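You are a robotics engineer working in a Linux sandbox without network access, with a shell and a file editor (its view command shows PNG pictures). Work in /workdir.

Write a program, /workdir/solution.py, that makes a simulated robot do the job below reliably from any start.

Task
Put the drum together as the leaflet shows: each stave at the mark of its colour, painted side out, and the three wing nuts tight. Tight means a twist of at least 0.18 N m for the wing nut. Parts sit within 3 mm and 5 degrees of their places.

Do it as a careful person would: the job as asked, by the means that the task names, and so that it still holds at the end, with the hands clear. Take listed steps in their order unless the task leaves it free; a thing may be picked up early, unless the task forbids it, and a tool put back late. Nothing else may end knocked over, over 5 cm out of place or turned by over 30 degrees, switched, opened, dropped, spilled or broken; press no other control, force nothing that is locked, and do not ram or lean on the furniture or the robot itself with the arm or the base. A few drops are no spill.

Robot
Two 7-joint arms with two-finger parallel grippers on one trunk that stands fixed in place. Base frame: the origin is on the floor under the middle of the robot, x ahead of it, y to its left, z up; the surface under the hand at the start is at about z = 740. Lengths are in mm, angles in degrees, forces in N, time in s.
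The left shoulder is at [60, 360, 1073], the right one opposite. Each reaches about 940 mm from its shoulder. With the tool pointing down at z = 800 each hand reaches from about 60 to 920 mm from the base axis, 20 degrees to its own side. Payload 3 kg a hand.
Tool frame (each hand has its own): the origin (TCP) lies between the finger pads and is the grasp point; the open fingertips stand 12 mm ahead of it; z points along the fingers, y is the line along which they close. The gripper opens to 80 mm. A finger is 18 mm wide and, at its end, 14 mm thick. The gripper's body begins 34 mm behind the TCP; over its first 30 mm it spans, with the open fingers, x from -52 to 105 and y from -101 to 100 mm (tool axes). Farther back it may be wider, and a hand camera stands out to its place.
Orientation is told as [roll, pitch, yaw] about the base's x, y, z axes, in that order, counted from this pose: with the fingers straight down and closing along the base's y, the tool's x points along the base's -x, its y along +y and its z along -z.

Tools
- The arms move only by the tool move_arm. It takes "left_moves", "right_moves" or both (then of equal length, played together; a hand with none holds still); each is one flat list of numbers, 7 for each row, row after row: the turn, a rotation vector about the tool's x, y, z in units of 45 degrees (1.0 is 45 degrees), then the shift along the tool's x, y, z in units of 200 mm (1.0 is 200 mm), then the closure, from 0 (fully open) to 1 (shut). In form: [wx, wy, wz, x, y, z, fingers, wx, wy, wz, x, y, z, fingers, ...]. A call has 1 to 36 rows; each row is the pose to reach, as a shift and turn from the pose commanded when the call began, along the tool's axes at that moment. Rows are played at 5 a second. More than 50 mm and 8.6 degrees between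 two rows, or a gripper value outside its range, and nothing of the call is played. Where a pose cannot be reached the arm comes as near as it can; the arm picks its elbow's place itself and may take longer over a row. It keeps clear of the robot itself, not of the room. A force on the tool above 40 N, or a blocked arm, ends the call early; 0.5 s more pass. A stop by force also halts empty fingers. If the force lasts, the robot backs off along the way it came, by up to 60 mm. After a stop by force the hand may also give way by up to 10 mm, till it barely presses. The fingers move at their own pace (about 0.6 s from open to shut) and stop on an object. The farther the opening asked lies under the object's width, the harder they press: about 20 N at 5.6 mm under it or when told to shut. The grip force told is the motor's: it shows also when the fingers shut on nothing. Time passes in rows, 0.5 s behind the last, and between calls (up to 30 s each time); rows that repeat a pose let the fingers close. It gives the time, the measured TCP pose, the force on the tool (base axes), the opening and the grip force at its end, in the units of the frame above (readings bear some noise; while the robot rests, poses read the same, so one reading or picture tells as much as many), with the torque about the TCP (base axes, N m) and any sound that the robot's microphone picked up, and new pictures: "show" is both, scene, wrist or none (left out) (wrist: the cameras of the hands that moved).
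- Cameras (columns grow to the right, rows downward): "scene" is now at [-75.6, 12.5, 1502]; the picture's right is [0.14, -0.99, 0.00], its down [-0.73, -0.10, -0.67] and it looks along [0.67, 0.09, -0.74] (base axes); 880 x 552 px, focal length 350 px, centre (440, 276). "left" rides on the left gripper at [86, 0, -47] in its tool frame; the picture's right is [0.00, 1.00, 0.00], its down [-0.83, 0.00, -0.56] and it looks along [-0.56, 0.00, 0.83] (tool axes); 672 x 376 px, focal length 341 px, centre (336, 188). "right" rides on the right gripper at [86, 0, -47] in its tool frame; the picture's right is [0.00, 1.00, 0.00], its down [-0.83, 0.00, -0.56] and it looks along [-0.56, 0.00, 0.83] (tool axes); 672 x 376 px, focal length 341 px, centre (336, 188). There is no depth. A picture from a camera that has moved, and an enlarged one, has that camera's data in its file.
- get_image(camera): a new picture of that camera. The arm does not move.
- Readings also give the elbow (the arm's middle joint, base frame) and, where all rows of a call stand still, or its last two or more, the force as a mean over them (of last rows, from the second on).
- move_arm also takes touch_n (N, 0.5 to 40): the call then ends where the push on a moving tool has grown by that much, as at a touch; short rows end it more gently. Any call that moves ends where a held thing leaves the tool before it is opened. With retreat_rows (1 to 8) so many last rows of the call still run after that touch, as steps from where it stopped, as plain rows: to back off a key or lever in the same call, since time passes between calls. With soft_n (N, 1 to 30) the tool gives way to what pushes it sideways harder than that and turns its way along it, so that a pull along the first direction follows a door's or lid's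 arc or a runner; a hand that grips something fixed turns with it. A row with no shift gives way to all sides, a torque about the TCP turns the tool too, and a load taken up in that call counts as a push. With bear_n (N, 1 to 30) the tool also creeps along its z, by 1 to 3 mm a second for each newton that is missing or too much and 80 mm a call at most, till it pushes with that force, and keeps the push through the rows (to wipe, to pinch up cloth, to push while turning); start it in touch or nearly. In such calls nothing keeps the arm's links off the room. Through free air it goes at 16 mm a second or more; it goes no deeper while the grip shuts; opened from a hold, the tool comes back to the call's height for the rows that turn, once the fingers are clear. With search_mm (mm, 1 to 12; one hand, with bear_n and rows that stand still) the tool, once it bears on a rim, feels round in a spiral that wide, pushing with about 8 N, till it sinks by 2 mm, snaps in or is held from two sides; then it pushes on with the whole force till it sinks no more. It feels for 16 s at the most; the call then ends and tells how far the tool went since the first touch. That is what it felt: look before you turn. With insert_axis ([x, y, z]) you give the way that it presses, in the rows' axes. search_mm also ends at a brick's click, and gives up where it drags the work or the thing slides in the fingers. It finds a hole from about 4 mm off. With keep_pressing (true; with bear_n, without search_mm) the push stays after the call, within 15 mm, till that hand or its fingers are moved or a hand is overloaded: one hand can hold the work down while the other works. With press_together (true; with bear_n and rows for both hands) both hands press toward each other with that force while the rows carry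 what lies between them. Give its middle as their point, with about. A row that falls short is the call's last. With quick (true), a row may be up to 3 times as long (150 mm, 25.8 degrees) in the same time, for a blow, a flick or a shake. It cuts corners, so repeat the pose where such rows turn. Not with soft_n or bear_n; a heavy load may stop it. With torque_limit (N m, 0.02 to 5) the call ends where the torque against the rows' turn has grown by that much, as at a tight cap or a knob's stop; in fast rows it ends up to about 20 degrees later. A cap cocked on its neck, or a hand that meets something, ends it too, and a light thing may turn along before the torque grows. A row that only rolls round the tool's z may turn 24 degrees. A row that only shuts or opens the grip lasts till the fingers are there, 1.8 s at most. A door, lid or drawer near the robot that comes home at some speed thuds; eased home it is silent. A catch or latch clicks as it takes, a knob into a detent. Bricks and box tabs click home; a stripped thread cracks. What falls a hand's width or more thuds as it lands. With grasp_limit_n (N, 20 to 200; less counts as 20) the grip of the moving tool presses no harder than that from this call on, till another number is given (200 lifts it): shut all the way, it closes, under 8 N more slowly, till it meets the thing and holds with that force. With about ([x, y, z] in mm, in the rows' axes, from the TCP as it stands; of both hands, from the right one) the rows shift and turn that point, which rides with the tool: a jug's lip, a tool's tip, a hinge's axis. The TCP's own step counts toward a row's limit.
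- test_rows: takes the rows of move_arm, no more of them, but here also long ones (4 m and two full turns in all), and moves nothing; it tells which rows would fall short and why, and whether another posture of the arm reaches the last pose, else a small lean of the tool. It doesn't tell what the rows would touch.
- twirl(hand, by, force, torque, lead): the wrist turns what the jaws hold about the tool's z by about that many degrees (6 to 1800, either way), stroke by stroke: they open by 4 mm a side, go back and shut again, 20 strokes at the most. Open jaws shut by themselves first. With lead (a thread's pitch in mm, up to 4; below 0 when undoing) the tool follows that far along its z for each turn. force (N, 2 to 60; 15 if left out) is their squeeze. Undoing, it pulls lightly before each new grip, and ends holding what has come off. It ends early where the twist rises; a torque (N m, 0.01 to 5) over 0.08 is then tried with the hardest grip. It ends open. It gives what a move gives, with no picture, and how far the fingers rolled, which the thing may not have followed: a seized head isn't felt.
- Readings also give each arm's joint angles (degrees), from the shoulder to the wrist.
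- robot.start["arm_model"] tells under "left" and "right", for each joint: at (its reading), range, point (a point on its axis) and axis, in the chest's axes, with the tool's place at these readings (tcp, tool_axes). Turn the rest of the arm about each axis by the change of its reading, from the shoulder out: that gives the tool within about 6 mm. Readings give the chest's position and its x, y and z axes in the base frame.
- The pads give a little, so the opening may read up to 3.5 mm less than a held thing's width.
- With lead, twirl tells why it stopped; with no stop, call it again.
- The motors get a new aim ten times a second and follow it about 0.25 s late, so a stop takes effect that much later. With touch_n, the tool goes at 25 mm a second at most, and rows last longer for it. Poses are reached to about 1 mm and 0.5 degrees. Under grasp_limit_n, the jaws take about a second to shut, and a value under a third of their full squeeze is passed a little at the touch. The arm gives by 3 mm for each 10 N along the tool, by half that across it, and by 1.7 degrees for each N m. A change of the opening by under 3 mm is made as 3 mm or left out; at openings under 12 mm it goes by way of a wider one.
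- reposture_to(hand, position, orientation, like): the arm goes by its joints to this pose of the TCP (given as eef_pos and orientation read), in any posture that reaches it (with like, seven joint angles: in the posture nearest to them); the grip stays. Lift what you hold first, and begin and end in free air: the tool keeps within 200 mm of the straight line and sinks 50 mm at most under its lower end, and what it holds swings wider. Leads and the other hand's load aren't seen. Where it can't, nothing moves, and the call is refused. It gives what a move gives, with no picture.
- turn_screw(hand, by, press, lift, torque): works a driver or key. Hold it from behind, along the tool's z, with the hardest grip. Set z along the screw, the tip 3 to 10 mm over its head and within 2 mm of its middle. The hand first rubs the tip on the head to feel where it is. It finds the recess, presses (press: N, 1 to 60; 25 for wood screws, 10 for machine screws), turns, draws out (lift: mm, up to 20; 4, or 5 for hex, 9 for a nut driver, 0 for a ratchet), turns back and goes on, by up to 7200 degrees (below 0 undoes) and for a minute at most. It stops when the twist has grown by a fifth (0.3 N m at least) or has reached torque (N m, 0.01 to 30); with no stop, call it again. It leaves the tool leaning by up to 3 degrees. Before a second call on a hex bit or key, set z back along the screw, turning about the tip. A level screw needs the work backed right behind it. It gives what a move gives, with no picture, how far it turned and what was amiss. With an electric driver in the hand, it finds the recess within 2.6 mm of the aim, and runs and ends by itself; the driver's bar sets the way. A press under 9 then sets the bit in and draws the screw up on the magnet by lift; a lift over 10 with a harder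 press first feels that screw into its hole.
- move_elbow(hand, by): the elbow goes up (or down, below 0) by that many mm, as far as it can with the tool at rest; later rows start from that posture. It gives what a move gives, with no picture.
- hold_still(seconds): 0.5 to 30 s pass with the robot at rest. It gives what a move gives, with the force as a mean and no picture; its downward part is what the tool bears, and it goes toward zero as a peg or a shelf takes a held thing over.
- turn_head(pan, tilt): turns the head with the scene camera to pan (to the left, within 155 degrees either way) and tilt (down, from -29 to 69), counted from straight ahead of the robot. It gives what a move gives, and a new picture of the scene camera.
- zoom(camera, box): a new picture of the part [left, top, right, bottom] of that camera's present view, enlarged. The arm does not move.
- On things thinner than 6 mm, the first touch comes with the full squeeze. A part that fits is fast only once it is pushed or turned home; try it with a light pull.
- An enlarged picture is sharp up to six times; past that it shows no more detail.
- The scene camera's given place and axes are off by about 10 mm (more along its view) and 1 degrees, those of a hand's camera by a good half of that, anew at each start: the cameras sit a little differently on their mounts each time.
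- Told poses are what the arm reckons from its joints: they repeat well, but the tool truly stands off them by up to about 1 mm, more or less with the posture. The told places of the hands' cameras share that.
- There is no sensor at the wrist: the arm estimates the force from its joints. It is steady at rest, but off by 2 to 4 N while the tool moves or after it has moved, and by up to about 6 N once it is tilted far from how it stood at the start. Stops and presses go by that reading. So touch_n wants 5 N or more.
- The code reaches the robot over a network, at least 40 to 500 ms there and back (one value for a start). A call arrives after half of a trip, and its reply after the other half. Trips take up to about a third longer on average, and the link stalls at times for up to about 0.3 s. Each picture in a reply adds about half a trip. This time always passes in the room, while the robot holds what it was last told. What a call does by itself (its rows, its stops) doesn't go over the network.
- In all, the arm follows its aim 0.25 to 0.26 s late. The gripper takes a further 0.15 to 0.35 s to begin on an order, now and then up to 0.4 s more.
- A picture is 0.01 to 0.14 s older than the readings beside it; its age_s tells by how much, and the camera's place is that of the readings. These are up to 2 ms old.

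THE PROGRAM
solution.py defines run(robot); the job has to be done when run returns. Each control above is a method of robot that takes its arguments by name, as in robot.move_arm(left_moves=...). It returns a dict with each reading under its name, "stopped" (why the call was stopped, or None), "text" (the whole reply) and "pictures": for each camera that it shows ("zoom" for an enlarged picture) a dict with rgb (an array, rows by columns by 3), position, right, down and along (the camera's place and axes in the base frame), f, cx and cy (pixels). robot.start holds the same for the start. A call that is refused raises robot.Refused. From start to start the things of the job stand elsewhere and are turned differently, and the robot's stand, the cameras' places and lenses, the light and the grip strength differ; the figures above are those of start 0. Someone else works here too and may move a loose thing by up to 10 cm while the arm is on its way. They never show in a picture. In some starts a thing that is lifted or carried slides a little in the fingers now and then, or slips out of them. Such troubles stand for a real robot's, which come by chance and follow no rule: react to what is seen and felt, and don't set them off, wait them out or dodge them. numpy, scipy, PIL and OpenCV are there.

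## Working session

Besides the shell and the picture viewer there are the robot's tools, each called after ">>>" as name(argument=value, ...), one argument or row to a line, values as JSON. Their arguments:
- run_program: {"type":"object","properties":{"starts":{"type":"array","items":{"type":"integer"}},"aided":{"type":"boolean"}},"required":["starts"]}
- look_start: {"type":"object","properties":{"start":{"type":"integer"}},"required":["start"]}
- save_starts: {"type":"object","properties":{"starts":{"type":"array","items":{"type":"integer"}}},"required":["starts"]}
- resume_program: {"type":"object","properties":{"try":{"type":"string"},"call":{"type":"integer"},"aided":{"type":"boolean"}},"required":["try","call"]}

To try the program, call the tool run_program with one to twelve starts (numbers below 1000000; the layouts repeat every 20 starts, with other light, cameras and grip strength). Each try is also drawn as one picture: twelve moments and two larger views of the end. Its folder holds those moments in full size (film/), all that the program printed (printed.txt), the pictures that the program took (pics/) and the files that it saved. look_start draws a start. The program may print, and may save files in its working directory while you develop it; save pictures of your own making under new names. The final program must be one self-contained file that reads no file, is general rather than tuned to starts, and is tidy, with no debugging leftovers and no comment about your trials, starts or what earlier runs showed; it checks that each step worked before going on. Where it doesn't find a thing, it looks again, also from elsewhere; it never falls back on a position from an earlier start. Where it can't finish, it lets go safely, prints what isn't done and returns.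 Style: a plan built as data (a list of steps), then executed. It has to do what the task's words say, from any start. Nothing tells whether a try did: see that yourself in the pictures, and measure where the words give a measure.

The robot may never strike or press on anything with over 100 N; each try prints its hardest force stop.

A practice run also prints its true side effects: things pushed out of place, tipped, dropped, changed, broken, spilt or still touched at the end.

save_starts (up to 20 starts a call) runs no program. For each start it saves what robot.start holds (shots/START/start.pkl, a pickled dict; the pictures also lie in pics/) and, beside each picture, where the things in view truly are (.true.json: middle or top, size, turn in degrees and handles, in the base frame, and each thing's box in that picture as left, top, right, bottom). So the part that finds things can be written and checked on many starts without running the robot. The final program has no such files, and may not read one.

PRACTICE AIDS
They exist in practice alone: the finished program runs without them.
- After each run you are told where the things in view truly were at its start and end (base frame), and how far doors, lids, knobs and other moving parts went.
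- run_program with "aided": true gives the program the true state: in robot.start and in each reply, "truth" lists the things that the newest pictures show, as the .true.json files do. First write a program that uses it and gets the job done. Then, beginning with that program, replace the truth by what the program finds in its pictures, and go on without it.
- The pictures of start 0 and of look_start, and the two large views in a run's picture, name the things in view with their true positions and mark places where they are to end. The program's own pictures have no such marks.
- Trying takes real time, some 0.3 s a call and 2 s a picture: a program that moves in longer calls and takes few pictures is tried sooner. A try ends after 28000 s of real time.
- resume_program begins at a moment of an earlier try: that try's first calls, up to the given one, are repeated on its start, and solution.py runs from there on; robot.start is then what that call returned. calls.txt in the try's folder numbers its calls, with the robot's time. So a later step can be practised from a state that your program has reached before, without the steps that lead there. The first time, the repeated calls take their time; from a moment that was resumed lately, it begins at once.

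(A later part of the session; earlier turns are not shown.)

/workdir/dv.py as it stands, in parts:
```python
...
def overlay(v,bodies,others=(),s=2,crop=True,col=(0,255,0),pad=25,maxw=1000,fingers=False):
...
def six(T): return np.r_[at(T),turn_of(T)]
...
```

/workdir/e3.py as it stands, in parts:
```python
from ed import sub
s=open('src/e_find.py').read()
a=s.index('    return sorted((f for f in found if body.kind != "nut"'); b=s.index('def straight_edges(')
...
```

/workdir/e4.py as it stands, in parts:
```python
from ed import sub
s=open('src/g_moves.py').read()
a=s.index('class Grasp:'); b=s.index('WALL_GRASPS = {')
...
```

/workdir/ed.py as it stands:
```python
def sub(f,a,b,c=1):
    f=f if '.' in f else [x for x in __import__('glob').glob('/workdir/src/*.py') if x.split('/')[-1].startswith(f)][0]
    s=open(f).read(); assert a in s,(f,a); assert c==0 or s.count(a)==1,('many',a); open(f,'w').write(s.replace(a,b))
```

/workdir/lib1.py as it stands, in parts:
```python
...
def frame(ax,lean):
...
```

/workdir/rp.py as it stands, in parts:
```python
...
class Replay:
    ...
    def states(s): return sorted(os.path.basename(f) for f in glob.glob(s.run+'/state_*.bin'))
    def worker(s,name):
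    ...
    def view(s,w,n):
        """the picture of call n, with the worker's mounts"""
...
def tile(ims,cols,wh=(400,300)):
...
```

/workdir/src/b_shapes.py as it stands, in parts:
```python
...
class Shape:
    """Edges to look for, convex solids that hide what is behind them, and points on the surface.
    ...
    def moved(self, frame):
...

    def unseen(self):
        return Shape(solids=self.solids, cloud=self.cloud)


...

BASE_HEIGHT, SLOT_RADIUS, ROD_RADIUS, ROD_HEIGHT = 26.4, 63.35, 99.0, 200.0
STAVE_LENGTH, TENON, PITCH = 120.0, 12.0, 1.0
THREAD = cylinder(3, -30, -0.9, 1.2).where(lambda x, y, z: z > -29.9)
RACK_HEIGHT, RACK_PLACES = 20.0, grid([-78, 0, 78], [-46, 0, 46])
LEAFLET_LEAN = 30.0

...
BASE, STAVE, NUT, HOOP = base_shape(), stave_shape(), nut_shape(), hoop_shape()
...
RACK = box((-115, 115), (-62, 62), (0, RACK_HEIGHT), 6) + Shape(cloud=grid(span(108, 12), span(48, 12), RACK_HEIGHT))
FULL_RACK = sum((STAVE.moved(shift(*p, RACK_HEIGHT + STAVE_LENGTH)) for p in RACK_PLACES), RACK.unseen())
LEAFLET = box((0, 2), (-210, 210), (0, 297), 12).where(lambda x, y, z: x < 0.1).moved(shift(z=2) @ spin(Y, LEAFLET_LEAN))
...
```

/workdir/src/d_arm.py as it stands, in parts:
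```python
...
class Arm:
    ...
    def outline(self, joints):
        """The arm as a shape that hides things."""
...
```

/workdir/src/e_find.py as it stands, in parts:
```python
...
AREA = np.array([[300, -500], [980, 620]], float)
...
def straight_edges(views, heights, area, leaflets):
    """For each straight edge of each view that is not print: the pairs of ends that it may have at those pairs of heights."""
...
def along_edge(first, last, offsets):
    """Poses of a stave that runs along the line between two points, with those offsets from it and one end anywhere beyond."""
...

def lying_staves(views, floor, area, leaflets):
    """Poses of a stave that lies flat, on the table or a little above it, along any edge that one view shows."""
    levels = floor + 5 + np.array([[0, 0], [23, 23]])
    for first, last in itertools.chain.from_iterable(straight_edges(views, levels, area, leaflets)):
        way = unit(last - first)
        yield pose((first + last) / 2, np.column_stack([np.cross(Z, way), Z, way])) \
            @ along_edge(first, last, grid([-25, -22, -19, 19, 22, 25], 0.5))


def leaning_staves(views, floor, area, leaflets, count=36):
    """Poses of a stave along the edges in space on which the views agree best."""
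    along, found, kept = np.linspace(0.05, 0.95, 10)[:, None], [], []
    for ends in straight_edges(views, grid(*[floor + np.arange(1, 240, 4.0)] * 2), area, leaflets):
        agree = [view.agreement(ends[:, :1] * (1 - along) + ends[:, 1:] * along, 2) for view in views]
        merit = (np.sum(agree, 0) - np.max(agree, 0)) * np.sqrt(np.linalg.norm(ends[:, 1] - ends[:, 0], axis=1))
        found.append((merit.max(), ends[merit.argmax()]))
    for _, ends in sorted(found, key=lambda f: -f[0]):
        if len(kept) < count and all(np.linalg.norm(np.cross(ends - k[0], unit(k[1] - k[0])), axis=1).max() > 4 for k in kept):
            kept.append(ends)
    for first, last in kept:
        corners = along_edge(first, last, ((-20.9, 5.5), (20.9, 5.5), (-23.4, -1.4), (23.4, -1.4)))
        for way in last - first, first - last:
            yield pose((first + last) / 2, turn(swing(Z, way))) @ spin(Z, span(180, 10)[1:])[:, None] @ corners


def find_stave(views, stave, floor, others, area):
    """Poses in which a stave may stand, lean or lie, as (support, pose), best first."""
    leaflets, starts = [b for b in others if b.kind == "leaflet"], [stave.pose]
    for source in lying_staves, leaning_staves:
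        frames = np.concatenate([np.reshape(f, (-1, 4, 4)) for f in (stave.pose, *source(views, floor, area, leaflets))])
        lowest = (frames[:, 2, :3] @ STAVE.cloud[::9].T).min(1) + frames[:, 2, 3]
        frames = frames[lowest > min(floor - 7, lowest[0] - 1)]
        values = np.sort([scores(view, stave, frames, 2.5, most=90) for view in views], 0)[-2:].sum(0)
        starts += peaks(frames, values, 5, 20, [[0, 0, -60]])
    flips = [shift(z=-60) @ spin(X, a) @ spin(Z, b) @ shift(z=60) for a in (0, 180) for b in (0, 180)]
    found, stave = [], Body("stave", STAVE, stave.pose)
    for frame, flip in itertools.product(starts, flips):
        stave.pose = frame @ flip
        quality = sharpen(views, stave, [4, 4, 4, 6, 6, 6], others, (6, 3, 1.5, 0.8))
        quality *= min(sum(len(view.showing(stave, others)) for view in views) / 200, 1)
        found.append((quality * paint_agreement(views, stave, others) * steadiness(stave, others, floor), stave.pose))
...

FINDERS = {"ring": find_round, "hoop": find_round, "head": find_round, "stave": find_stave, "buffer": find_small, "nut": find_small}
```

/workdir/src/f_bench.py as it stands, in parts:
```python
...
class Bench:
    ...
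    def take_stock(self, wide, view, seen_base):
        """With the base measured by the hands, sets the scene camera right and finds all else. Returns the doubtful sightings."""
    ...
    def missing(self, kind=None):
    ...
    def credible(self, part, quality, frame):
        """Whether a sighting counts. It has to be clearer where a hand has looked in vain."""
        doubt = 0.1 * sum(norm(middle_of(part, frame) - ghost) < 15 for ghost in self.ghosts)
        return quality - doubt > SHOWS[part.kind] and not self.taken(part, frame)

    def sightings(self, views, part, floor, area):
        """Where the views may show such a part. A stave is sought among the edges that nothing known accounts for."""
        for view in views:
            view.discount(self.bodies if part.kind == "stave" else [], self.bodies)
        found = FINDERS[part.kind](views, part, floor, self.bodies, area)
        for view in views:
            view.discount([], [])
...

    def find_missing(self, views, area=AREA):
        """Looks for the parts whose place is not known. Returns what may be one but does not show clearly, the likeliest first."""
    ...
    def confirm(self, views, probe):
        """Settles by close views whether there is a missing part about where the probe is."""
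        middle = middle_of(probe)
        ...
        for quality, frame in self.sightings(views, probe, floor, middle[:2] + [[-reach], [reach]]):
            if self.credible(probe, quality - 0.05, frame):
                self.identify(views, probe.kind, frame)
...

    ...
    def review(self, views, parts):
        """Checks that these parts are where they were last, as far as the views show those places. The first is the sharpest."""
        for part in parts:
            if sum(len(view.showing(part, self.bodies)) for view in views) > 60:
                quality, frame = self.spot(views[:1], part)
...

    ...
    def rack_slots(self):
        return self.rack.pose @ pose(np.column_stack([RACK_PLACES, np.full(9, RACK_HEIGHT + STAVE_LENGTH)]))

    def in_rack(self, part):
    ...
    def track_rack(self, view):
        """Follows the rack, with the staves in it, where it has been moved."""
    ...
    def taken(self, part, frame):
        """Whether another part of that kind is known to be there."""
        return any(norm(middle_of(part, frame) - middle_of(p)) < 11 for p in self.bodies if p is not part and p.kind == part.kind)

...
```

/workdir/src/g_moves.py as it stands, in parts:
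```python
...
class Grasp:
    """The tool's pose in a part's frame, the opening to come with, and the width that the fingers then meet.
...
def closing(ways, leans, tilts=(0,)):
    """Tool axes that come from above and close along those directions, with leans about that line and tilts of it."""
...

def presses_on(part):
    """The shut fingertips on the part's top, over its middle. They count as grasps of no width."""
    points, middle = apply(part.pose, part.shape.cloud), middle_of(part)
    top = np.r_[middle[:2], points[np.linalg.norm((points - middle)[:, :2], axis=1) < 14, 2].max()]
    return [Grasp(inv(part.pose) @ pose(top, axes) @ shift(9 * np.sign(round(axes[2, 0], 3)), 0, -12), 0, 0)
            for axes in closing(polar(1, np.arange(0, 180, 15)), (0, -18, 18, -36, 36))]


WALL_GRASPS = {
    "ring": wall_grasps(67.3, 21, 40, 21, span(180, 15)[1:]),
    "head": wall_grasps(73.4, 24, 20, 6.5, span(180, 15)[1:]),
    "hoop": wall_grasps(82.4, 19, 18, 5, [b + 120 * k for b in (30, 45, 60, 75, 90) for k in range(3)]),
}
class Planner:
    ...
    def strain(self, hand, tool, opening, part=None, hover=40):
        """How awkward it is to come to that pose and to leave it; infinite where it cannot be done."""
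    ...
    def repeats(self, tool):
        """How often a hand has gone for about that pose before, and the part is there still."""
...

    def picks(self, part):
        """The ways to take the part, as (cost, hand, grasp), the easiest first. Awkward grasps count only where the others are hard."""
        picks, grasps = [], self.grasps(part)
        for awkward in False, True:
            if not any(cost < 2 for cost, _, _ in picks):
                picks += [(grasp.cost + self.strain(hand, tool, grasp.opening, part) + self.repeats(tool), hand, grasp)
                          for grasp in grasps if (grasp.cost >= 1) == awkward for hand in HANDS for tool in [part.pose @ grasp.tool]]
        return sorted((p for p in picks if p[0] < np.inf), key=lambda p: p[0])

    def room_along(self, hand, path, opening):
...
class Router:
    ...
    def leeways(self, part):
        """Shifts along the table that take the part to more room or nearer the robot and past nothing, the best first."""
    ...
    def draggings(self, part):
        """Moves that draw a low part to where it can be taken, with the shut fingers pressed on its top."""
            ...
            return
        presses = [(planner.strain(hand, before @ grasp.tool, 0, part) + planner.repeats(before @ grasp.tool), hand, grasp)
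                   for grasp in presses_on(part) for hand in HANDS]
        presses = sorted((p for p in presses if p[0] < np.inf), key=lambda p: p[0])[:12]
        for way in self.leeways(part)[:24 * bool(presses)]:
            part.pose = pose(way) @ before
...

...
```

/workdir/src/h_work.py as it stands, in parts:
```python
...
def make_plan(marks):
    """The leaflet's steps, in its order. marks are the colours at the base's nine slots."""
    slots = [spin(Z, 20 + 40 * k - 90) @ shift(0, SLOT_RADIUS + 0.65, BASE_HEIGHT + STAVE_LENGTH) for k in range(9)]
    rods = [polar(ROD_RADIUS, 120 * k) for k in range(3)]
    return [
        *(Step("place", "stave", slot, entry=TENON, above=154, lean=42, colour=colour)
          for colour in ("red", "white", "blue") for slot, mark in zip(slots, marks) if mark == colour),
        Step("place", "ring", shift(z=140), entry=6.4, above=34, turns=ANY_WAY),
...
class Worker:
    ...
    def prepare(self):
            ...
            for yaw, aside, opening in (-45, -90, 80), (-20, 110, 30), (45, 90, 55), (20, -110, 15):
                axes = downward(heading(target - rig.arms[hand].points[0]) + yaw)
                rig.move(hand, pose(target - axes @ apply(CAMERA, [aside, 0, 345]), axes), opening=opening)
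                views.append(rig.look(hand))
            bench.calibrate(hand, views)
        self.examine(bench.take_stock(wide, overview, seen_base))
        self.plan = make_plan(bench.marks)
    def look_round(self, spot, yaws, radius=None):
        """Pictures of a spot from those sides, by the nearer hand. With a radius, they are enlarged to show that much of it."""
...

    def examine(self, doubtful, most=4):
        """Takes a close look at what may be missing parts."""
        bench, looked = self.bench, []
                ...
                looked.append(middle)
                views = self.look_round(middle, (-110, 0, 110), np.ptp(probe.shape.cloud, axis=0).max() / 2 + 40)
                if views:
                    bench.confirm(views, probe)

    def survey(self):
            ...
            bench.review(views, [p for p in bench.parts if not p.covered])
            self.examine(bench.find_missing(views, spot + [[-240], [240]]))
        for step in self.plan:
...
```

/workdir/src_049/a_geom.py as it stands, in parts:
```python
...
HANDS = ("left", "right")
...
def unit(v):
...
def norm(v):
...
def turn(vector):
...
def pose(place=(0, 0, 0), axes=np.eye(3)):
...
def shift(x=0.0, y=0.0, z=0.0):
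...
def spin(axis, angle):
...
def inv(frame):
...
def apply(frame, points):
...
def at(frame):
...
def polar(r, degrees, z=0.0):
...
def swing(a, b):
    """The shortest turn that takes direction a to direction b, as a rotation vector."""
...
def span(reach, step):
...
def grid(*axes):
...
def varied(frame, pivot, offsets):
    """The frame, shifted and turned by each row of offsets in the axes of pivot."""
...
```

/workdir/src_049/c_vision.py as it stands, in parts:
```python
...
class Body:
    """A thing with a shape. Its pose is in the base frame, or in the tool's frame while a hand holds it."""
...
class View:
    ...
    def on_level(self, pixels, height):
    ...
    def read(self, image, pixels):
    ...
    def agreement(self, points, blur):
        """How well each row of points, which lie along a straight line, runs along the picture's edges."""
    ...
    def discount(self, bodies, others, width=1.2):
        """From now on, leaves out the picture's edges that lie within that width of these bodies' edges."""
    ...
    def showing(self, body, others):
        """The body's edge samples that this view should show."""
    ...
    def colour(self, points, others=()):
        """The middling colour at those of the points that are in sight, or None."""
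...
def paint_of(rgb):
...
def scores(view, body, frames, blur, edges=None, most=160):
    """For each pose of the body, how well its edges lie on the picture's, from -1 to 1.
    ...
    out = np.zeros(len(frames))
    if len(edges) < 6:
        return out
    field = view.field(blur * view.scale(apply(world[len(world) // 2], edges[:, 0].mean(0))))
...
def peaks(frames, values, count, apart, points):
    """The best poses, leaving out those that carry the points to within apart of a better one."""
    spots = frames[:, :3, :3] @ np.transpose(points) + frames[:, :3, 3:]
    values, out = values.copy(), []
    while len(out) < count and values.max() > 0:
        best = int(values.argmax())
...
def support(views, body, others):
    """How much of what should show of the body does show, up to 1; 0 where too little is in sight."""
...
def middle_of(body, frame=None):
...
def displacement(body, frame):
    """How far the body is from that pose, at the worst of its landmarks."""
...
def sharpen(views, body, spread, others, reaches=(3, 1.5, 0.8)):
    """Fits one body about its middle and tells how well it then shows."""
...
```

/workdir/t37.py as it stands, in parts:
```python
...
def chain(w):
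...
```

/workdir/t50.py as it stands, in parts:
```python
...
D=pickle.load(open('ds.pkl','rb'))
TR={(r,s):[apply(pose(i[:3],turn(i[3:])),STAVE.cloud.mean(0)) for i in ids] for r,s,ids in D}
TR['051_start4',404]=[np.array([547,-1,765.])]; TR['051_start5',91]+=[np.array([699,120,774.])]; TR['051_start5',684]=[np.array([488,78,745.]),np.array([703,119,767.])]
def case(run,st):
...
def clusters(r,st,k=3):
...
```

View /workdir/v/a.png

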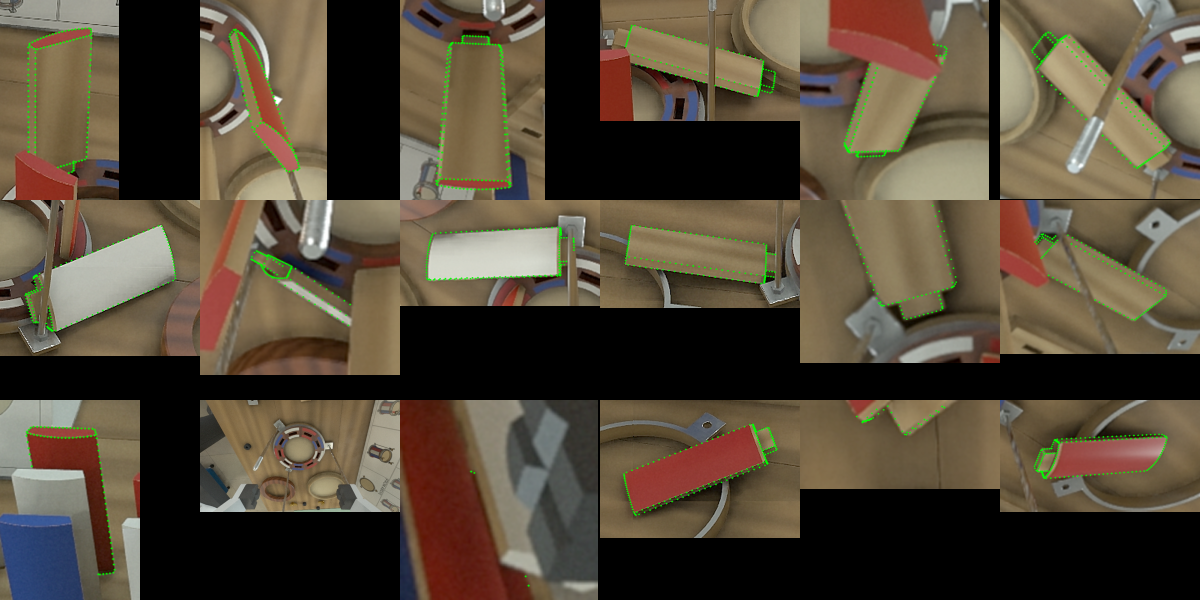

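```bash
cd /workdir && cat > e1.py <<'E'
from ed import sub
s=open('src/e_find.py').read()
old=s[s.index("def lying_staves"):s.index("FINDERS =")]
sub('e_',old,'''def lying_staves(views, floor, area, leaflets):
    """Poses of a stave that lies on a face, on the table or on low things, along any edge that one view shows."""
    for first, last in itertools.chain.from_iterable(straight_edges(views, grid(*[floor + np.arange(5, 36, 10)] * 2), area, leaflets)):
        way = unit(last - first)
        across = unit(np.cross(Z, way))
        yield pose((first + last) / 2, np.column_stack([across, np.cross(way, across), way])) \\
            @ along_edge(first, last, grid([-24, -20, 20, 24], 0.5))


def leaning_staves(views, floor, area, leaflets, count=60):
    """Poses of a stave along the edges in space on which the views agree best."""
    along, found, kept = np.linspace(0.05, 0.95, 10)[:, None], [], []
    for ends in straight_edges(views, grid(*[floor + np.arange(1, 240, 4.0)] * 2), area, leaflets):
        agree = [view.agreement(ends[:, :1] * (1 - along) + ends[:, 1:] * along, 2) for view in views]
        merit = (np.sum(agree, 0) - np.max(agree, 0)) * np.sqrt(np.linalg.norm(ends[:, 1] - ends[:, 0], axis=1))
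        found.append((merit.max(), ends[merit.argmax()]))
    for _, ends in sorted(found, key=lambda f: -f[0]):
        if len(kept) < count and all(np.linalg.norm(np.cross(ends - k[0], unit(k[1] - k[0])), axis=1).max() > 4 for k in kept):
            kept.append(ends)
    for first, last in kept:
        corners = along_edge(first, last, ((-20.9, 5.5), (20.9, 5.5), (-23.4, -1.4), (23.4, -1.4)))
        for way in last - first, first - last:
            yield pose((first + last) / 2, turn(swing(Z, way))) @ spin(Z, span(180, 10)[1:])[:, None] @ corners


def standing_staves(others):
    """Poses of a stave that stands in or on a slot of the base or of the rack."""
    for body in others:
        slots = {"base": BASE_SLOTS, "rack": RACK_SLOTS}.get(body.kind)
        if slots is not None:
            yield body.pose @ slots[:, None] @ varied(np.eye(4), np.eye(4), grid(span(3, 3), span(3, 3), [0, TENON], 0, 0, span(8, 8)))


def steady(frames, others, floor):
    """In which poses a stave could stay: over the table, not in a leaflet, and borne under its middle or on both sides of it."""
    points = (frames[:, :3, :3] @ grid(span(20, 20), 0, np.arange(-132, 1, 12)).T + frames[:, :3, 3:]).transpose(0, 2, 1)
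    good = points[..., 2].min(1) > floor - 6
    for leaflet in (b for b in others if b.kind == "leaflet"):
        local = apply(inv(leaflet.pose @ spin(Y, LEAFLET_LEAN)), points[:, ::5])
        good &= ((local[..., 0] > 6) & (abs(local[..., 1]) < 200)).sum(1) < 2
    points, things = points[good], cKDTree(np.concatenate([apply(b.pose, b.shape.cloud) for b in others if b.kind != "leaflet"]))
    touch = (points[..., 2] < floor + 10) | (things.query(points, distance_upper_bound=14)[0] < 14)
    along = ((points - points.mean(1, keepdims=True))[..., :2] * unit(frames[good, None, :2, 2])).sum(2)
    good[good] = (touch & (along < 15)).any(1) & (touch & (along > -15)).any(1)
    return good


def find_stave(views, stave, floor, others, area):
    """Poses in which a stave may stand, lean or lie, as (support, pose), best first."""
    leaflets, starts = [b for b in others if b.kind == "leaflet"], []
    for source in lying_staves(views, floor, area, leaflets), leaning_staves(views, floor, area, leaflets), standing_staves(others):
        frames = np.concatenate([np.reshape(f, (-1, 4, 4)) for f in (stave.pose, *source)])
        frames = frames[steady(frames, others, floor)]
        values = np.sort([scores(view, stave, frames, 2.5, most=90) for view in views], 0)[-2:].sum(0)
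        starts += peaks(frames, values, 4, 20, [[0, 0, -60]])
    found = [flipped(views, frame, floor, others) for frame in [stave.pose] + starts]
    return sorted(found, key=lambda f: -f[0])


def flipped(views, frame, floor, others):
    """Fits a stave that is about in that pose, with either end and either face first. Returns the best (support, pose)."""
    found = []
    for end, face in grid([0, 180], [0, 180]):
        stave = Body("stave", STAVE, frame @ shift(z=-60) @ spin(X, end) @ spin(Z, face) @ shift(z=60))
        quality = sharpen(views, stave, [4, 4, 4, 6, 6, 6], others, (6, 3, 1.5, 0.8))
        quality = (quality + support(views, Body("stave", STAVE.outline(), stave.pose), others)) / 2
        quality *= min(sum(len(view.showing(stave, others)) for view in views) / 150, 1) * paint_agreement(views, stave, others)
        found.append((quality * (1 if steady(stave.pose[None], others, floor)[0] else 0.7), stave.pose))
    return max(found, key=lambda f: f[0])


def paints_seen(views, stave, others):
    """The paints that the views show on the stave's outer side, top end, inner side and tenon, unless they see it edge on."""
    depths = np.arange(-100, 0, 8)
    outer = (polar(69.6, span(12, 6) + 90) - 63.5 * Y + depths[:, None, None] * Z).reshape(-1, 3)
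    faces = (outer, Y), (grid(span(15, 3), span(2, 2), 0.5), Z), (grid(span(14, 7), -6, depths), Y), \\
        (grid(span(8, 4), [-3.8, 3.4], [-128, -124]), Y)
    seen = []
    for points, normal in faces:
        facing_views = [v for v in views if abs(unit(apply(inv(stave.pose), at(v.pose)) - points.mean(0)) @ normal) > 0.2]
        seen.append([paint for v in facing_views if (paint := paint_of(v.colour(apply(stave.pose, points), others + [stave])))])
    return seen


def paint_agreement(views, stave, others):
    """1 where the faces that should be painted are and the others are not, and less for each face that is otherwise."""
    faces = paints_seen(views, stave, others)
    return np.prod([0.75 + 0.25 * np.mean([(paint == "wood") == (k > 1) for paint in paints] or [0.8]) for k, paints in enumerate(faces)])


def stave_paint(views, stave, others):
    outer, top = paints_seen(views, stave, others)[:2]
    paints = [paint for paint in outer + outer + top if paint != "wood"]
    return max(paints, key=paints.count, default=None)


''')
sub('b_','''    def unseen(self):''','''    def outline(self):
        return Shape(self.edges, np.ones_like(self.smooth), self.solids, self.cloud)

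    def unseen(self):''')
sub('b_','''RACK_HEIGHT, RACK_PLACES = 20.0, grid([-78, 0, 78], [-46, 0, 46])
LEAFLET_LEAN = 30.0''','''RACK_HEIGHT, LEAFLET_LEAN = 20.0, 30.0
RACK_SLOTS = pose(grid([-78, 0, 78], [-46, 0, 46], RACK_HEIGHT + STAVE_LENGTH))
BASE_SLOTS = spin(Z, np.arange(-70, 290, 40)) @ shift(0, SLOT_RADIUS, BASE_HEIGHT + STAVE_LENGTH)''')
sub('b_','''SLOT_RADIUS, ROD_RADIUS, ROD_HEIGHT = 26.4, 63.35,''','''SLOT_RADIUS, ROD_RADIUS, ROD_HEIGHT = 26.4, 64.0,''')
sub('b_','''sum((STAVE.moved(shift(*p, RACK_HEIGHT + STAVE_LENGTH)) for p in RACK_PLACES), RACK.unseen())''','''sum(map(STAVE.moved, RACK_SLOTS), RACK.unseen())''')
sub('f_','''        return self.rack.pose @ pose(np.column_stack([RACK_PLACES, np.full(9, RACK_HEIGHT + STAVE_LENGTH)]))''','''        return self.rack.pose @ RACK_SLOTS''')
sub('h_','''    slots = [spin(Z, 20 + 40 * k - 90) @ shift(0, SLOT_RADIUS + 0.65, BASE_HEIGHT + STAVE_LENGTH) for k in range(9)]
''','')
sub('h_','zip(slots, marks)','zip(BASE_SLOTS, marks)')
sub('c_','''    values, out = values.copy(), []
    while len(out) < count and values.max() > 0:''','''    values, out = values.copy(), []
    while len(out) < count and values.max(initial=0) > 0:''')
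sub('c_','''    if len(edges) < 6:
        return out''','''    if len(edges) < 6 or not len(frames):
        return out''')
E
python e1.py; grep -n "SLOT_RADIUS\|RACK_PLACES\|stave_faces" src/*.py hooks.py sim.py | cut -c1-150
sed -i "s/^TR\['051_start4',404\]=/TR['051_start2',71]=[np.array([757,262,815.])]; TR['051_start4',404]=/" t50.py
(OMP_NUM_THREADS=1 python t50.py 0 > o0.txt 2>&1 & OMP_NUM_THREADS=1 python t50.py 1 > o1.txt 2>&1; wait); sort o0.txt o1.txt | cut -c1-150
```

```text
src/b_shapes.py:89:BASE_HEIGHT, SLOT_RADIUS, ROD_RADIUS, ROD_HEIGHT = 26.4, 64.0, 99.0, 200.0
src/b_shapes.py:94:BASE_SLOTS = spin(Z, np.arange(-70, 290, 40)) @ shift(0, SLOT_RADIUS, BASE_HEIGHT + STAVE_LENGTH)
0 166 1 12s [(0.52, 'T'), (0.31, [826, -228, 782]), (0.27, [814, -201, 791])]
0 231 1 10s [(0.45, 'T'), (0.31, [813, -200, 789]), (0.3, [826, -224, 779])]
0 305 1 11s [(0.51, 'T'), (0.21, [604, 134, 746]), (0.19, [377, 138, 746])]
0 31 1 11s [(0.6, 'T'), (0.2, [377, 138, 746]), (0.16, [827, 150, 830])]
0 58 1 11s [(0.52, 'T'), (0.17, [819, 152, 836]), (0.16, [834, 149, 824])]
1 121 1 12s [(0.59, 'T'), (0.19, [742, -112, 784]), (0.16, [746, -154, 781])]
1 36 1 11s [(0.64, 'T'), (0.2, [740, -111, 786]), (0.18, [760, -200, 790])]
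1 65 1 13s [(0.53, 'T'), (0.24, [744, -142, 786]), (0.17, [760, -141, 772])]
2 173 2 11s [(0.56, 'T'), (0.5, [755, 261, 817]), (0.15, [835, -163, 761])]
2 36 1 10s [(0.66, 'T'), (0.19, [755, 18, 922]), (0.16, [717, 20, 850])]
2 396 1 12s [(0.51, 'T'), (0.17, [773, -178, 803]), (0.12, [832, -179, 775])]
2 71 1 11s [(0.42, 't'), (0.38, [660, 336, 824]), (0.2, [792, -13, 791])]
3 175 1 11s [(0.46, 'T'), (0.14, [733, 183, 833]), (0.12, [670, 354, 816])]
3 250 1 12s [(0.46, 't'), (0.16, [843, 18, 765]), (0.16, [860, -53, 755])]
3 33 1 12s [(0.47, 'T'), (0.15, [854, 47, 764]), (0.14, [850, -198, 765])]
3 373 1 12s [(0.5, 'T'), (0.17, [853, 88, 763]), (0.14, [630, 205, 764])]
4 124 1 12s [(0.56, 'T'), (0.3, [711, 238, 925]), (0.25, [666, 269, 817])]
4 221 1 12s [(0.42, 'T'), (0.22, [639, 57, 915]), (0.17, [820, 36, 762])]
4 33 1 11s [(0.49, 'T'), (0.26, [666, 269, 817]), (0.19, [645, 64, 898])]
4 404 1 12s [(0.37, 'T'), (0.22, [697, 272, 776]), (0.19, [626, 103, 915])]
4 505 2 11s [(0.47, 'T'), (0.46, 'T'), (0.26, [596, 310, 750])]
5 32 1 10s [(0.5, 'T'), (0.27, [895, -216, 814]), (0.21, [875, -213, 814])]
5 684 2 13s [(0.63, 'T'), (0.53, 'T'), (0.27, [875, -213, 809])]
5 91 2 11s [(0.32, 'T'), (0.24, [873, -212, 814]), (0.23, 't')]
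```

```bash
cd /workdir && cat > e1.py <<'E'
from ed import sub
sub('f_','''        return any(norm(middle_of(part, frame) - middle_of(p)) < 11 for p in self.bodies if p is not part and p.kind == part.kind)''',
'''        reach, back = np.maximum(0.45 * np.ptp(part.shape.cloud, axis=0), 9), inv(pose(middle_of(part, frame), frame[:3, :3]))
        return any((abs(apply(back, middle_of(p))) < reach).all() for p in self.bodies if p is not part and p.kind == part.kind)''')
sub('f_','''        doubt = 0.1 * sum(''','''        doubt = 0.05 * sum(''')
sub('f_','''        found = FINDERS[part.kind](views, part, floor, self.bodies, area)
''','''        found = FINDERS[part.kind](views, part, floor, self.bodies, np.clip(area, *AREA))
''')
sub('f_','''            if self.credible(probe, quality - 0.05, frame):''','''            if self.credible(probe, quality, frame) and norm(middle_of(probe, frame) - middle) < reach:''')
sub('f_','''        """Settles by close views whether''','''        """Settles by these views whether''')
sub('f_','''        for part in parts:
            if sum(len(view.showing''','''        for part in parts:
            if part.known and sum(len(view.showing''')
sub('h_','''    def examine(self, doubtful, most=4):
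        """Takes a close look at what may be missing parts."""''','''    def examine(self, views, doubtful, most=4):
        """Takes a close look at what may be missing parts in these views."""''')
sub('h_','''                views = self.look_round(middle, (-110, 0, 110), np.ptp(probe.shape.cloud, axis=0).max() / 2 + 40)
                if views:
                    bench.confirm(views, probe)
''','''                close = self.look_round(middle, (-120, -25, 70), np.ptp(probe.shape.cloud, axis=0).max() / 2 + 40)
                bench.confirm(close + views[:1 + 2 * (probe.kind == "stave")], probe)
''')
sub('h_','''self.examine(bench.find_missing(views, spot''','''self.examine(views, bench.find_missing(views, spot''')
sub('h_','''self.examine(bench.take_stock(''','''self.examine([overview], bench.take_stock(''')
sub('h_','''rig.arms[hand].points[0]) + yaw)
            tool = pose(spot''','''rig.arms[hand].points[0]) + yaw * rig.arms[hand].side)
            tool = pose(spot''')
E
python e1.py; cat > t52.py <<'E'
from t50 import *
for run,s,_ in D[int(sys.argv[1])::2]:
    R,w,b,views,zs=case(run,s); st=b.missing('stave')[0]
    groups=[]
    for z in zs:
        if groups and z-groups[-1][-1]<=3 and len(groups[-1])<3 and norm(R.view(w,z).on_level(np.array([336,188.]),770)-R.view(w,groups[-1][-1]).on_level(np.array([336,188.]),770))<90: groups[-1].append(z)
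        else: groups.append([z])
    for g in groups[:2]:
        close=[R.view(w,z) for z in g]; c=np.mean([v.on_level(v.size/2,775) for v in close],0)
        m=min(TR[run,s],key=lambda x:norm((x-c)[:2])); true=norm((m-c)[:2])<80; m=m if true else c; t=time.time()
        r=b.sightings(close+views,st,b.floor,m[:2]+[[-91],[91]]); 
        print(run[9:],s,len(g),true,'%.0fs'%(time.time()-t),[(round(q,2),'T' if any(norm(m-x)<6 for x in TR[run,s]) else 't' if any(norm(m-x)<20 for x in TR[run,s]) else m.round().astype(int).tolist()) for q,m,f in clusters(r,st,2)],flush=True)
E
(OMP_NUM_THREADS=1 python t52.py 0 > o0.txt 2>&1 & OMP_NUM_THREADS=1 python t52.py 1 > o1.txt 2>&1; wait); sort o0.txt o1.txt | cut -c1-150
```

```text
0 166 3 True 20s [(0.5, 'T'), (0.27, [613, -4, 750])]
0 231 1 False 10s [(0.45, 'T'), (0.09, [711, 177, 826])]
0 231 1 False 11s [(0.54, 'T'), (0.29, [712, 176, 815])]
0 305 2 True 14s [(0.57, 'T'), (0.14, [601, 280, 746])]
0 31 3 True 19s [(0.58, 'T'), (0.27, [713, 177, 824])]
0 58 2 True 17s [(0.52, 'T'), (0.3, [719, 177, 804])]
1 121 2 True 17s [(0.55, 'T'), (0.19, [640, 249, 753])]
1 65 3 True 21s [(0.5, 'T'), (0.13, [620, 115, 887])]
2 173 1 False 11s [(0.5, [755, 261, 817]), (0.17, [798, -198, 837])]
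2 173 2 True 15s [(0.55, 'T'), (0.25, [663, 183, 817])]
2 36 3 True 19s [(0.4, [751, 341, 816]), (0.39, 'T')]
2 396 3 True 21s [(0.54, 'T'), (0.17, [601, 73, 792])]
2 71 2 False 12s [(0.42, 't'), (0.38, [660, 336, 824])]
2 71 3 False 13s [(0.42, 't'), (0.38, [660, 336, 824])]
3 175 3 True 17s [(0.46, 'T'), (0.14, [733, 183, 833])]
3 250 2 True 13s [(0.47, 't'), (0.22, [681, -72, 750])]
3 33 2 True 15s [(0.44, 'T'), (0.12, [670, 353, 817])]
3 373 2 True 16s [(0.44, 'T'), (0.17, [733, 185, 834])]
4 124 2 True 14s [(0.51, 'T'), (0.25, [666, 269, 817])]
4 221 2 False 10s [(0.42, 'T'), (0.14, [666, 269, 839])]
4 221 3 False 13s [(0.42, 'T'), (0.17, [960, -188, 749])]
4 33 2 True 13s [(0.5, 'T'), (0.3, [668, 271, 815])]
4 404 2 True 15s [(0.18, 't'), (0.1, [658, 420, 817])]
4 404 3 True 17s [(0.36, 'T'), (0.1, [658, 420, 817])]
4 505 1 True 10s [(0.49, 'T'), (0.27, [687, 292, 778])]
4 505 3 True 16s [(0.5, 'T'), (0.17, [586, 281, 747])]
5 684 2 True 12s [(0.56, 'T'), (0.14, 't')]
5 684 3 True 16s [(0.42, 'T'), (0.19, [692, 97, 768])]
5 91 2 True 12s [(0.26, 'T'), (0.2, 'T')]
5 91 2 True 12s [(0.49, 't'), (0.23, 't')]
```

```bash
cd /workdir && cat > t53.py <<'E'
from t50 import *
for run,s,_ in D[int(sys.argv[1])::2]:
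    R,w,b,views,zs=case(run,s); st=b.missing('stave')[0]
    r=b.sightings(views,st,b.floor,at(b.base.pose)[:2]+[[-240],[260]]); st=Body('stave',STAVE,r[0][1]); o=b.bodies
    if r[0][0]>0.48: continue
    raw=support(views,st,o)
    for v in views: v.discount(o,o)
    print(run[9:],s,round(r[0][0],2),'raw %.2f sup %.2f outl %.2f'%(raw,support(views,st,o),support(views,Body('stave',STAVE.outline(),st.pose),o)),sum(len(v.showing(st,o)) for v in views),'paint %.2f'%paint_agreement(views,st,o),[''.join(p[0].upper() if p!='wood' else 'w' for p in f) for f in paints_seen(views,st,o)],steady(st.pose[None],o,b.floor),[m.name for m in b.missing()],flush=True)
E
(OMP_NUM_THREADS=1 python t53.py 0 > o0.txt 2>&1 & OMP_NUM_THREADS=1 python t53.py 1 > o1.txt 2>&1; wait); sort o0.txt o1.txt | cut -c1-150
```

```text
0 231 0.45 raw 0.73 sup 0.74 outl 0.75 99 paint 0.90 ['RR', 'R', '', ''] [ True] ['red stave']
2 71 0.42 raw 0.50 sup 0.50 outl 0.56 133 paint 0.90 ['RR', '', '', 'w'] [ True] ['red stave']
3 175 0.46 raw 0.47 sup 0.48 outl 0.49 467 paint 0.95 ['', 'R', 'www', 'www'] [ True] ['red stave']
3 250 0.46 raw 0.50 sup 0.47 outl 0.54 373 paint 0.90 ['', '', 'www', 'ww'] [ True] ['red stave']
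3 33 0.47 raw 0.55 sup 0.51 outl 0.54 481 paint 0.90 ['RRR', '', '', 'www'] [ True] ['red stave']
4 221 0.42 raw 0.53 sup 0.47 outl 0.42 447 paint 0.95 ['', 'RRR', 'ww', 'ww'] [ True] ['red stave']
4 404 0.37 raw 0.43 sup 0.39 outl 0.40 435 paint 0.95 ['WW', 'W', '', 'ww'] [ True] ['white stave']
4 505 0.47 raw 0.58 sup 0.55 outl 0.51 363 paint 0.90 ['WW', '', '', 'www'] [ True] ['white stave', 'white stave']
5 91 0.32 raw 0.38 sup 0.35 outl 0.37 473 paint 0.90 ['', '', 'www', 'www'] [ True] ['white stave', 'red stave']
```

```bash
cd /workdir && cat > e1.py <<'E'
from ed import sub
sub('b_','''    def outline(self):
        return Shape(self.edges, np.ones_like(self.smooth), self.solids, self.cloud)

''','')
sub('e_','''        quality = (quality + support(views, Body("stave", STAVE.outline(), stave.pose), others)) / 2
''','')
sub('e_','for paint in paints] or [0.8])','for paint in paints] or [1])')
sub('f_','''key=lambda p: p.colour == paint)''','''key=lambda p: (p.colour == paint, -displacement(p, frame)))''')
sub('h_','''        bench.track_rack(overview)
''','''        bench.track_rack(overview)
        for part in bench.parts:
            part.known &= part.kind != "stave" or part.placed or bench.in_rack(part)
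''')
E
python e1.py; cat > t49.py <<'E'
from rp import *
import rp,time
R=Replay('051_start1'); print(R.states()); w=R.worker('02_01'[:2]+'_'+R.states()[3][9:13]); b=w.bench
st=[p for p in b.parts if p.kind=='stave' and not p.placed and not b.in_rack(p)][0]; print(six(st.pose),st.pose[:3,1],st.pose[:3,2])
zs=[i+1 for i,c in enumerate(R.calls) if c[0]=='zoom' and c[1]['camera']!='scene' and i>121]
tile([overlay(R.view(w,z),[st],b.bodies,crop=False) for z in zs[:2]],2,(600,340))
print(len(w.planner.picks(st)))
pr=[(w.planner.strain(h,st.pose@g.tool,0,st),h,six(st.pose@g.tool@spin(Y,180)).round()) for g in presses_on(st) for h in HANDS]; print(sorted([p for p in pr if p[0]<99],key=lambda p:p[0])[:5]); print(w.router.leeways(st)[:24].round()[:,:2].tolist())
E
python t49.py 2>&1 | cut -c1-500 | tail -7
```

```text
  File "/workdir/t49.py", line 3, in <module>
    R=Replay('051_start1'); print(R.states()); w=R.worker('02_01'[:2]+'_'+R.states()[3][9:13]); b=w.bench
                                                 ~~~~~~~~^^^^^^^^^^^^^^^^^^^^^^^^^^^^^^^^^^^^^
  File "/workdir/rp.py", line 38, in worker
    f=sorted(glob.glob(s.run+f'/state_{name}*.bin'))[0]; w=_undump(open(f,'rb').read(),s); s.n=int(f[-8:-4]); _replan(w); w.rig.reading=s.reading(s.n); return w
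      ~~~~~~~~~~~~~~~~~~~~~~~~~~~~~~~~~~~~~~~~~~~~~~^^^
IndexError: list index out of range
```

View /workdir/v/a.png

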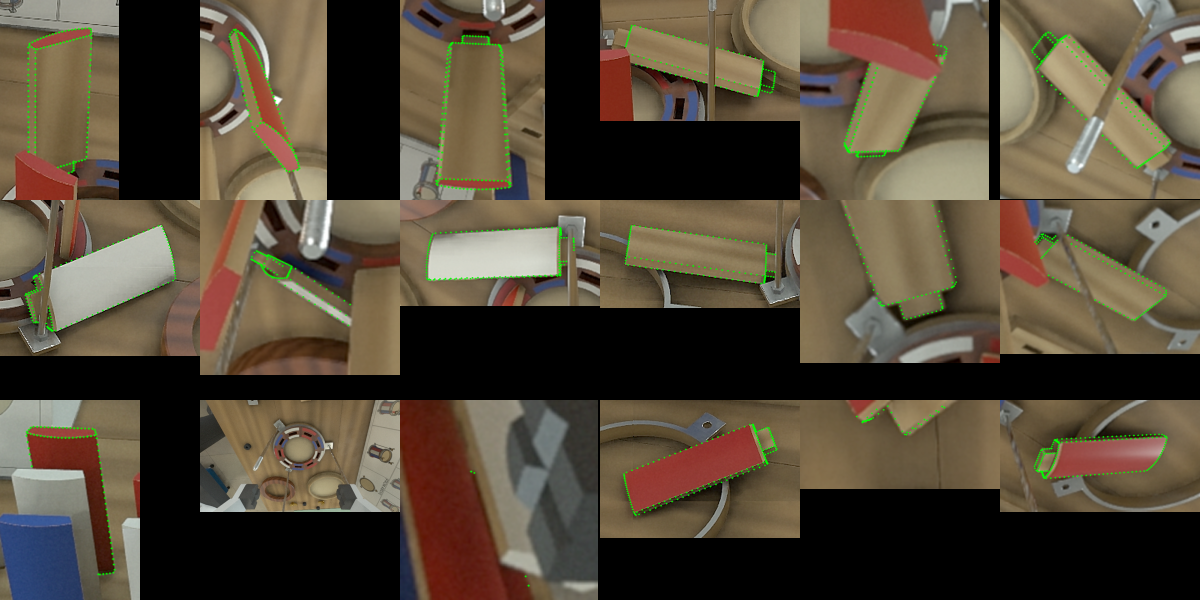

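```bash
cd /workdir && ls runs/051_start1 | grep state | tr '\n' ' '; sed -i "s/w=R.worker('02_01'\[:2\]+'_'+R.states()\[3\]\[9:13\])/w=R.worker([s for s in R.states() if s.startswith('state_02')][1][6:13])/" t49.py; python t49.py 2>&1 | cut -c1-500 | tail -4
```

```text
state_00_0029.bin state_00_0054.bin state_00_0092.bin state_01_0114.bin state_01_0142.bin state_02_0161.bin state_02_0175.bin state_02_0192.bin state_02_0209.bin state_02_0226.bin state_02_0243.bin state_99_0036.bin state_99_0065.bin state_99_0121.bin state_99_0161.bin state_99_0175.bin state_99_0192.bin state_99_0209.bin state_99_0226.bin [543.14 180.91 743.7  -77.28 -58.62  61.68] [ 0.   -0.05 -1.  ] [-0.98  0.22 -0.01]
0
[]
[[-75.0, 27.0], [-20.0, 0.0], [20.0, 0.0], [-39.0, 22.0], [14.0, 14.0], [-126.0, 34.0], [126.0, -34.0]]
```

View /workdir/v/a.png

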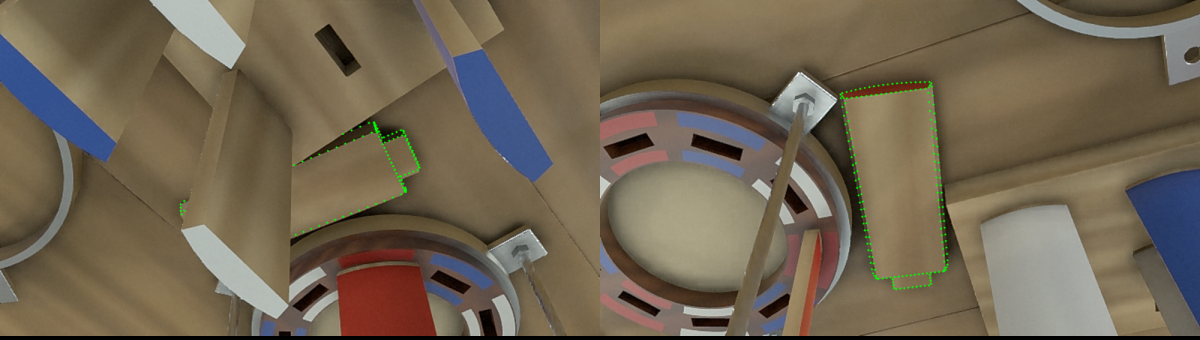

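```bash
cd /workdir && cat > e1.py <<'E'
from ed import sub
s=open('src/g_moves.py').read()
old=s[s.index("def presses_on"):s.index("WALL_GRASPS = {")]
sub('g_',old,'''def presses_on(part):
    """The shut fingertips on the part's top, over its middle or farther along a stave. They count as grasps of no width."""
    points, out = apply(part.pose, part.shape.cloud), []
    for along in span(52 if part.kind == "stave" else 0, 26):
        spot = middle_of(part) + along * part.pose[:3, 2]
        spot[2] = points[np.linalg.norm((points - spot)[:, :2], axis=1) < 14, 2].max()
        out += [Grasp(inv(part.pose) @ pose(spot, axes) @ shift(9 * np.sign(round(axes[2, 0], 3)), 0, -12), 0, 0, abs(along) / 100)
                for axes in closing(polar(1, np.arange(0, 180, 15)), span(51, 17))]
    return out


''')
sub('g_','''        presses = [(planner.strain(hand, before @ grasp.tool, 0, part) + planner.repeats(before @ grasp.tool), hand, grasp)
                   for grasp in presses_on(part) for hand in HANDS]
        presses = sorted((p for p in presses if p[0] < np.inf), key=lambda p: p[0])[:12]
''','''        presses = planner.rated(part, presses_on(part))[:30]
''')
sub('g_','''    def picks(self, part):
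        """The ways to take the part, as (cost, hand, grasp), the easiest first. Awkward grasps count only where the others are hard."""
        picks, grasps = [], self.grasps(part)
        for awkward in False, True:
            if not any(cost < 2 for cost, _, _ in picks):
                picks += [(grasp.cost + self.strain(hand, tool, grasp.opening, part) + self.repeats(tool), hand, grasp)
                          for grasp in grasps if (grasp.cost >= 1) == awkward for hand in HANDS for tool in [part.pose @ grasp.tool]]
        return sorted((p for p in picks if p[0] < np.inf), key=lambda p: p[0])
''','''    def rated(self, part, grasps):
        """Those of the grasps that can be made, as (cost, hand, grasp), the easiest first."""
        picks = [(grasp.cost + self.strain(hand, tool, grasp.opening, part) + self.repeats(tool), hand, grasp)
                 for grasp in grasps for hand in HANDS for tool in [part.pose @ grasp.tool]]
        return sorted((p for p in picks if p[0] < np.inf), key=lambda p: p[0])

    def picks(self, part):
        """The ways to take the part. Awkward grasps count only where the others are hard."""
        grasps = self.grasps(part)
        picks = self.rated(part, [g for g in grasps if g.cost < 1])
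        if not picks or picks[0][0] >= 2:
            picks = sorted(picks + self.rated(part, [g for g in grasps if g.cost >= 1]), key=lambda p: p[0])
        return picks
''')
E
python e1.py; cat >> t49.py <<'E'
t=time.time(); m=next(w.router.draggings(st),None); print(time.time()-t, m and (m.cost,m.hand,six(st.pose@m.grasp.tool@spin(Y,180)),at(m.goal)-at(st.pose)))
E
python t49.py 2>&1 | cut -c1-500 | tail -3; python lq.py 051_start3 "PASS" 14 -a | cut -c1-170;  python lq.py 051_start4 "step 3 white stave call 555" 70 -a | grep -B9 "missed" | cut -c1-170
```

```text
[(1.5354854828863238, 'right', array([552., 180., 765., -65.,  18., 137.])), (2.041132548854013, 'right', array([552., 179., 765., -72.,   9., 150.]))]
[[-75.0, 27.0], [-20.0, 0.0], [20.0, 0.0], [-39.0, 22.0], [14.0, 14.0], [-126.0, 34.0], [126.0, -34.0]]
2.8240723609924316 None
first_move red stave [437 -32 745 36 -105 -104] 3.04 right grasp [0 9 -111 -55 -54 -78] seat PASS (0.4s)
# 92 r 11 t 209.4 [499.1 -108.7 789.9] [-0.3 20.1 129.1] F [-1.4 -1.5 1.7] w 61.9 0.1
spot red stave 0.47 at [436.9 -32.33 747] moved [-0.24 -0.1 1.5] [2.02 -0.73 -0.39] (0.1s)
# 94 r 2 t 211 [500.9 -112.1 778.9] [-0.2 20 128.6] F [-2.1 -0.7 0.4] w 61.9 0
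# 95 r 7 {T7.0} t 213.1 [505.8 -118.8 755.9] [0.2 19.7 128.2] F [-1.9 0 0.6] w 61.9 0.1
# 96 r 6 {T5} t 214.6 [505.9 -118.6 754.7] [-0.2 19.9 128.5] F [-1 -1.5 0.2] w 61.9 0.1 ["TOUCH@4's line as far along as the tool got"]
# 97 r 2 t 216.5 [505.9 -119 754.7] [0.1 20.3 128.6] F [-1.3 -0.3 -0.5] w 45.8 36.1
# 98 r 5 {T14} t 218.2 [505.7 -119.2 778.9] [0.2 20.3 128.6] F [-2 -1.5 -2.1] w 45.8 36.8
# 99 r 36 {T10} t 226.1 [506.4 -119.8 955] [0.2 20.3 128.5] F [-2.1 -1.5 -0.5] w 45.8 37.2
# 100 r 8 {T10} t 228.4 [506.5 -120 993.7] [0.2 20.3 128.6] F [-0.3 -0.1 -1.2] w 45.8 36.8
# 101 r 12 t 231.4 [469.7 -40.4 995.3] [0.1 -34.7 90.1] F [-2.3 -2.1 -1.2] w 45.8 36.7
track_held 0.51 [0.51] moved [-0.33 0.19 -0.82 0.57 -6.69 1.5] (0.1s)
# 103 l 20 t 236.5 [435.5 152.4 1201.9] [25.7 -0.4 -156.7] F [0.4 -0.3 -0.3] w 25.9 0.1
# 104 l 8 t 238.7 [464.9 33.9 1119.8] [27.7 10.8 -176.9] F [0.6 -0.2 -0.4] w 25.9 0
# 590 r 2 t 1375.7 [750.3 -0.4 754.7] [0 -20.2 75] F [-1.6 0.4 2] w 45.8 27
# 591 r 5 {T14} t 1377.2 [750.5 0 778.9] [0 -20.1 75] F [-1.6 1.5 -1.9] w 45.8 27
# 592 r 21 t 1382 [469.6 -64.2 1025.2] [-0.4 -55.1 90.5] F [-1.2 0.6 1.4] w 45.8 27.1
track_held 0.51 [0.51] moved [-4.32 0.37 3.6 0.35 10.47 -0.52] (0.1s)
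# 594 l 18 t 1386.4 [467.7 74.5 1076.9] [-65.4 -0.8 -0.1] F [-0.7 4.4 1.2] w 26.4 0
track_held 0.63 [0.63] moved [3.96 0.27 -0.47 -0.54 -10.81 1.29] (0.1s)
# 596 l 12 {T7.0} t 1389.5 [470.2 41.1 1079.1] [-56.4 0.1 0.1] F [0.2 3 0.8] w 26.6 0.7 ["TOUCH@12's line as far along as the tool got"]
# 597 l 2 t 1390.4 [469.6 41.3 1078.9] [-56 0.2 0.2] F [1.1 4.5 2.2] w 26.6 0.3
# 598 l 5 t 1392 [469.9 149.8 1163.7] [-54.5 0.3 -0.1] F [-0.8 1.6 0.4] w 26.4 0
!! TROUBLE the left hand missed the white stave
```

```bash
cd /workdir && cat >> t49.py <<'E'
before=st.pose; presses=w.planner.rated(st,presses_on(st)); print(len(presses))
for way in w.router.leeways(st):
    st.pose=pose(way)@before; p=w.planner.picks(st); st.pose=before
    shifts = pose(np.linspace(1.25 * way, 0 * way, int(norm(way) / 12), endpoint=False))
    print(way.round(),len(p),p and round(p[0][0],1),[''.join('+' if w.planner.strain(h,t,0,st)<99 else '-' for t in shifts@before@g.tool) for c,h,g in presses[:4]])
print([(p.name,at(p.pose).round()) for p in b.parts if p.kind in('hoop',)])
E
python t49.py 2>&1 | cut -c1-200 | tail -9; python lq.py 051_start3 "PASS" 22 -a | tail -8| cut -c1-170
```

```text
2
[-75.  27.   0.] 1 3.8 ['------', '+--+++']
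[-20.   0.   0.] 0 [] ['+', '+']
[20.  0.  0.] 0 [] ['-', '-']
[-39.  22.   0.] 4 2.8 ['---', '-++']
[14. 14.  0.] 0 [] ['-', '-']
[-126.   34.    0.] 3 2.3 ['---+------', '---++--+++']
[126. -34.   0.] 0 [] ['----------', '----------']
[('hoop', array([470., 323., 741.]))]
track_held 0.66 [0.66] moved [-2.7 0.93 -2.64 -1.58 7.84 -1.56] (0.1s)
# 106 l 10 {T7.0} t 241.7 [468.1 31.7 1094.1] [33.9 10 -174.4] F [0.2 0.1 0.3] w 25.9 0 ["TOUCH@9's line as far along as the tool got"]
# 107 l 2 t 242.8 [468.1 30.8 1094.4] [33.9 10 -174.4] F [0.5 1.1 0.6] w 26.2 0.1
# 108 l 5 t 244.4 [438.4 114.5 1201.4] [35.8 9.5 -173.2] F [0.8 -1.2 -1.1] w 25.9 0
!! TROUBLE the left hand missed the red stave
== survey call 108 t 244.4
# 109 r 10 t 247.1 [509.8 -122.1 993.7] [-0.7 19.2 128.6] F [-2.1 -0.5 0.7] w 45.8 37.2
# 110 r 36 {T10} t 255 [510 -120.8 817] [-0.8 19.1 128.6] F [-1.9 -1.5 0.2] w 45.8 37.1
```

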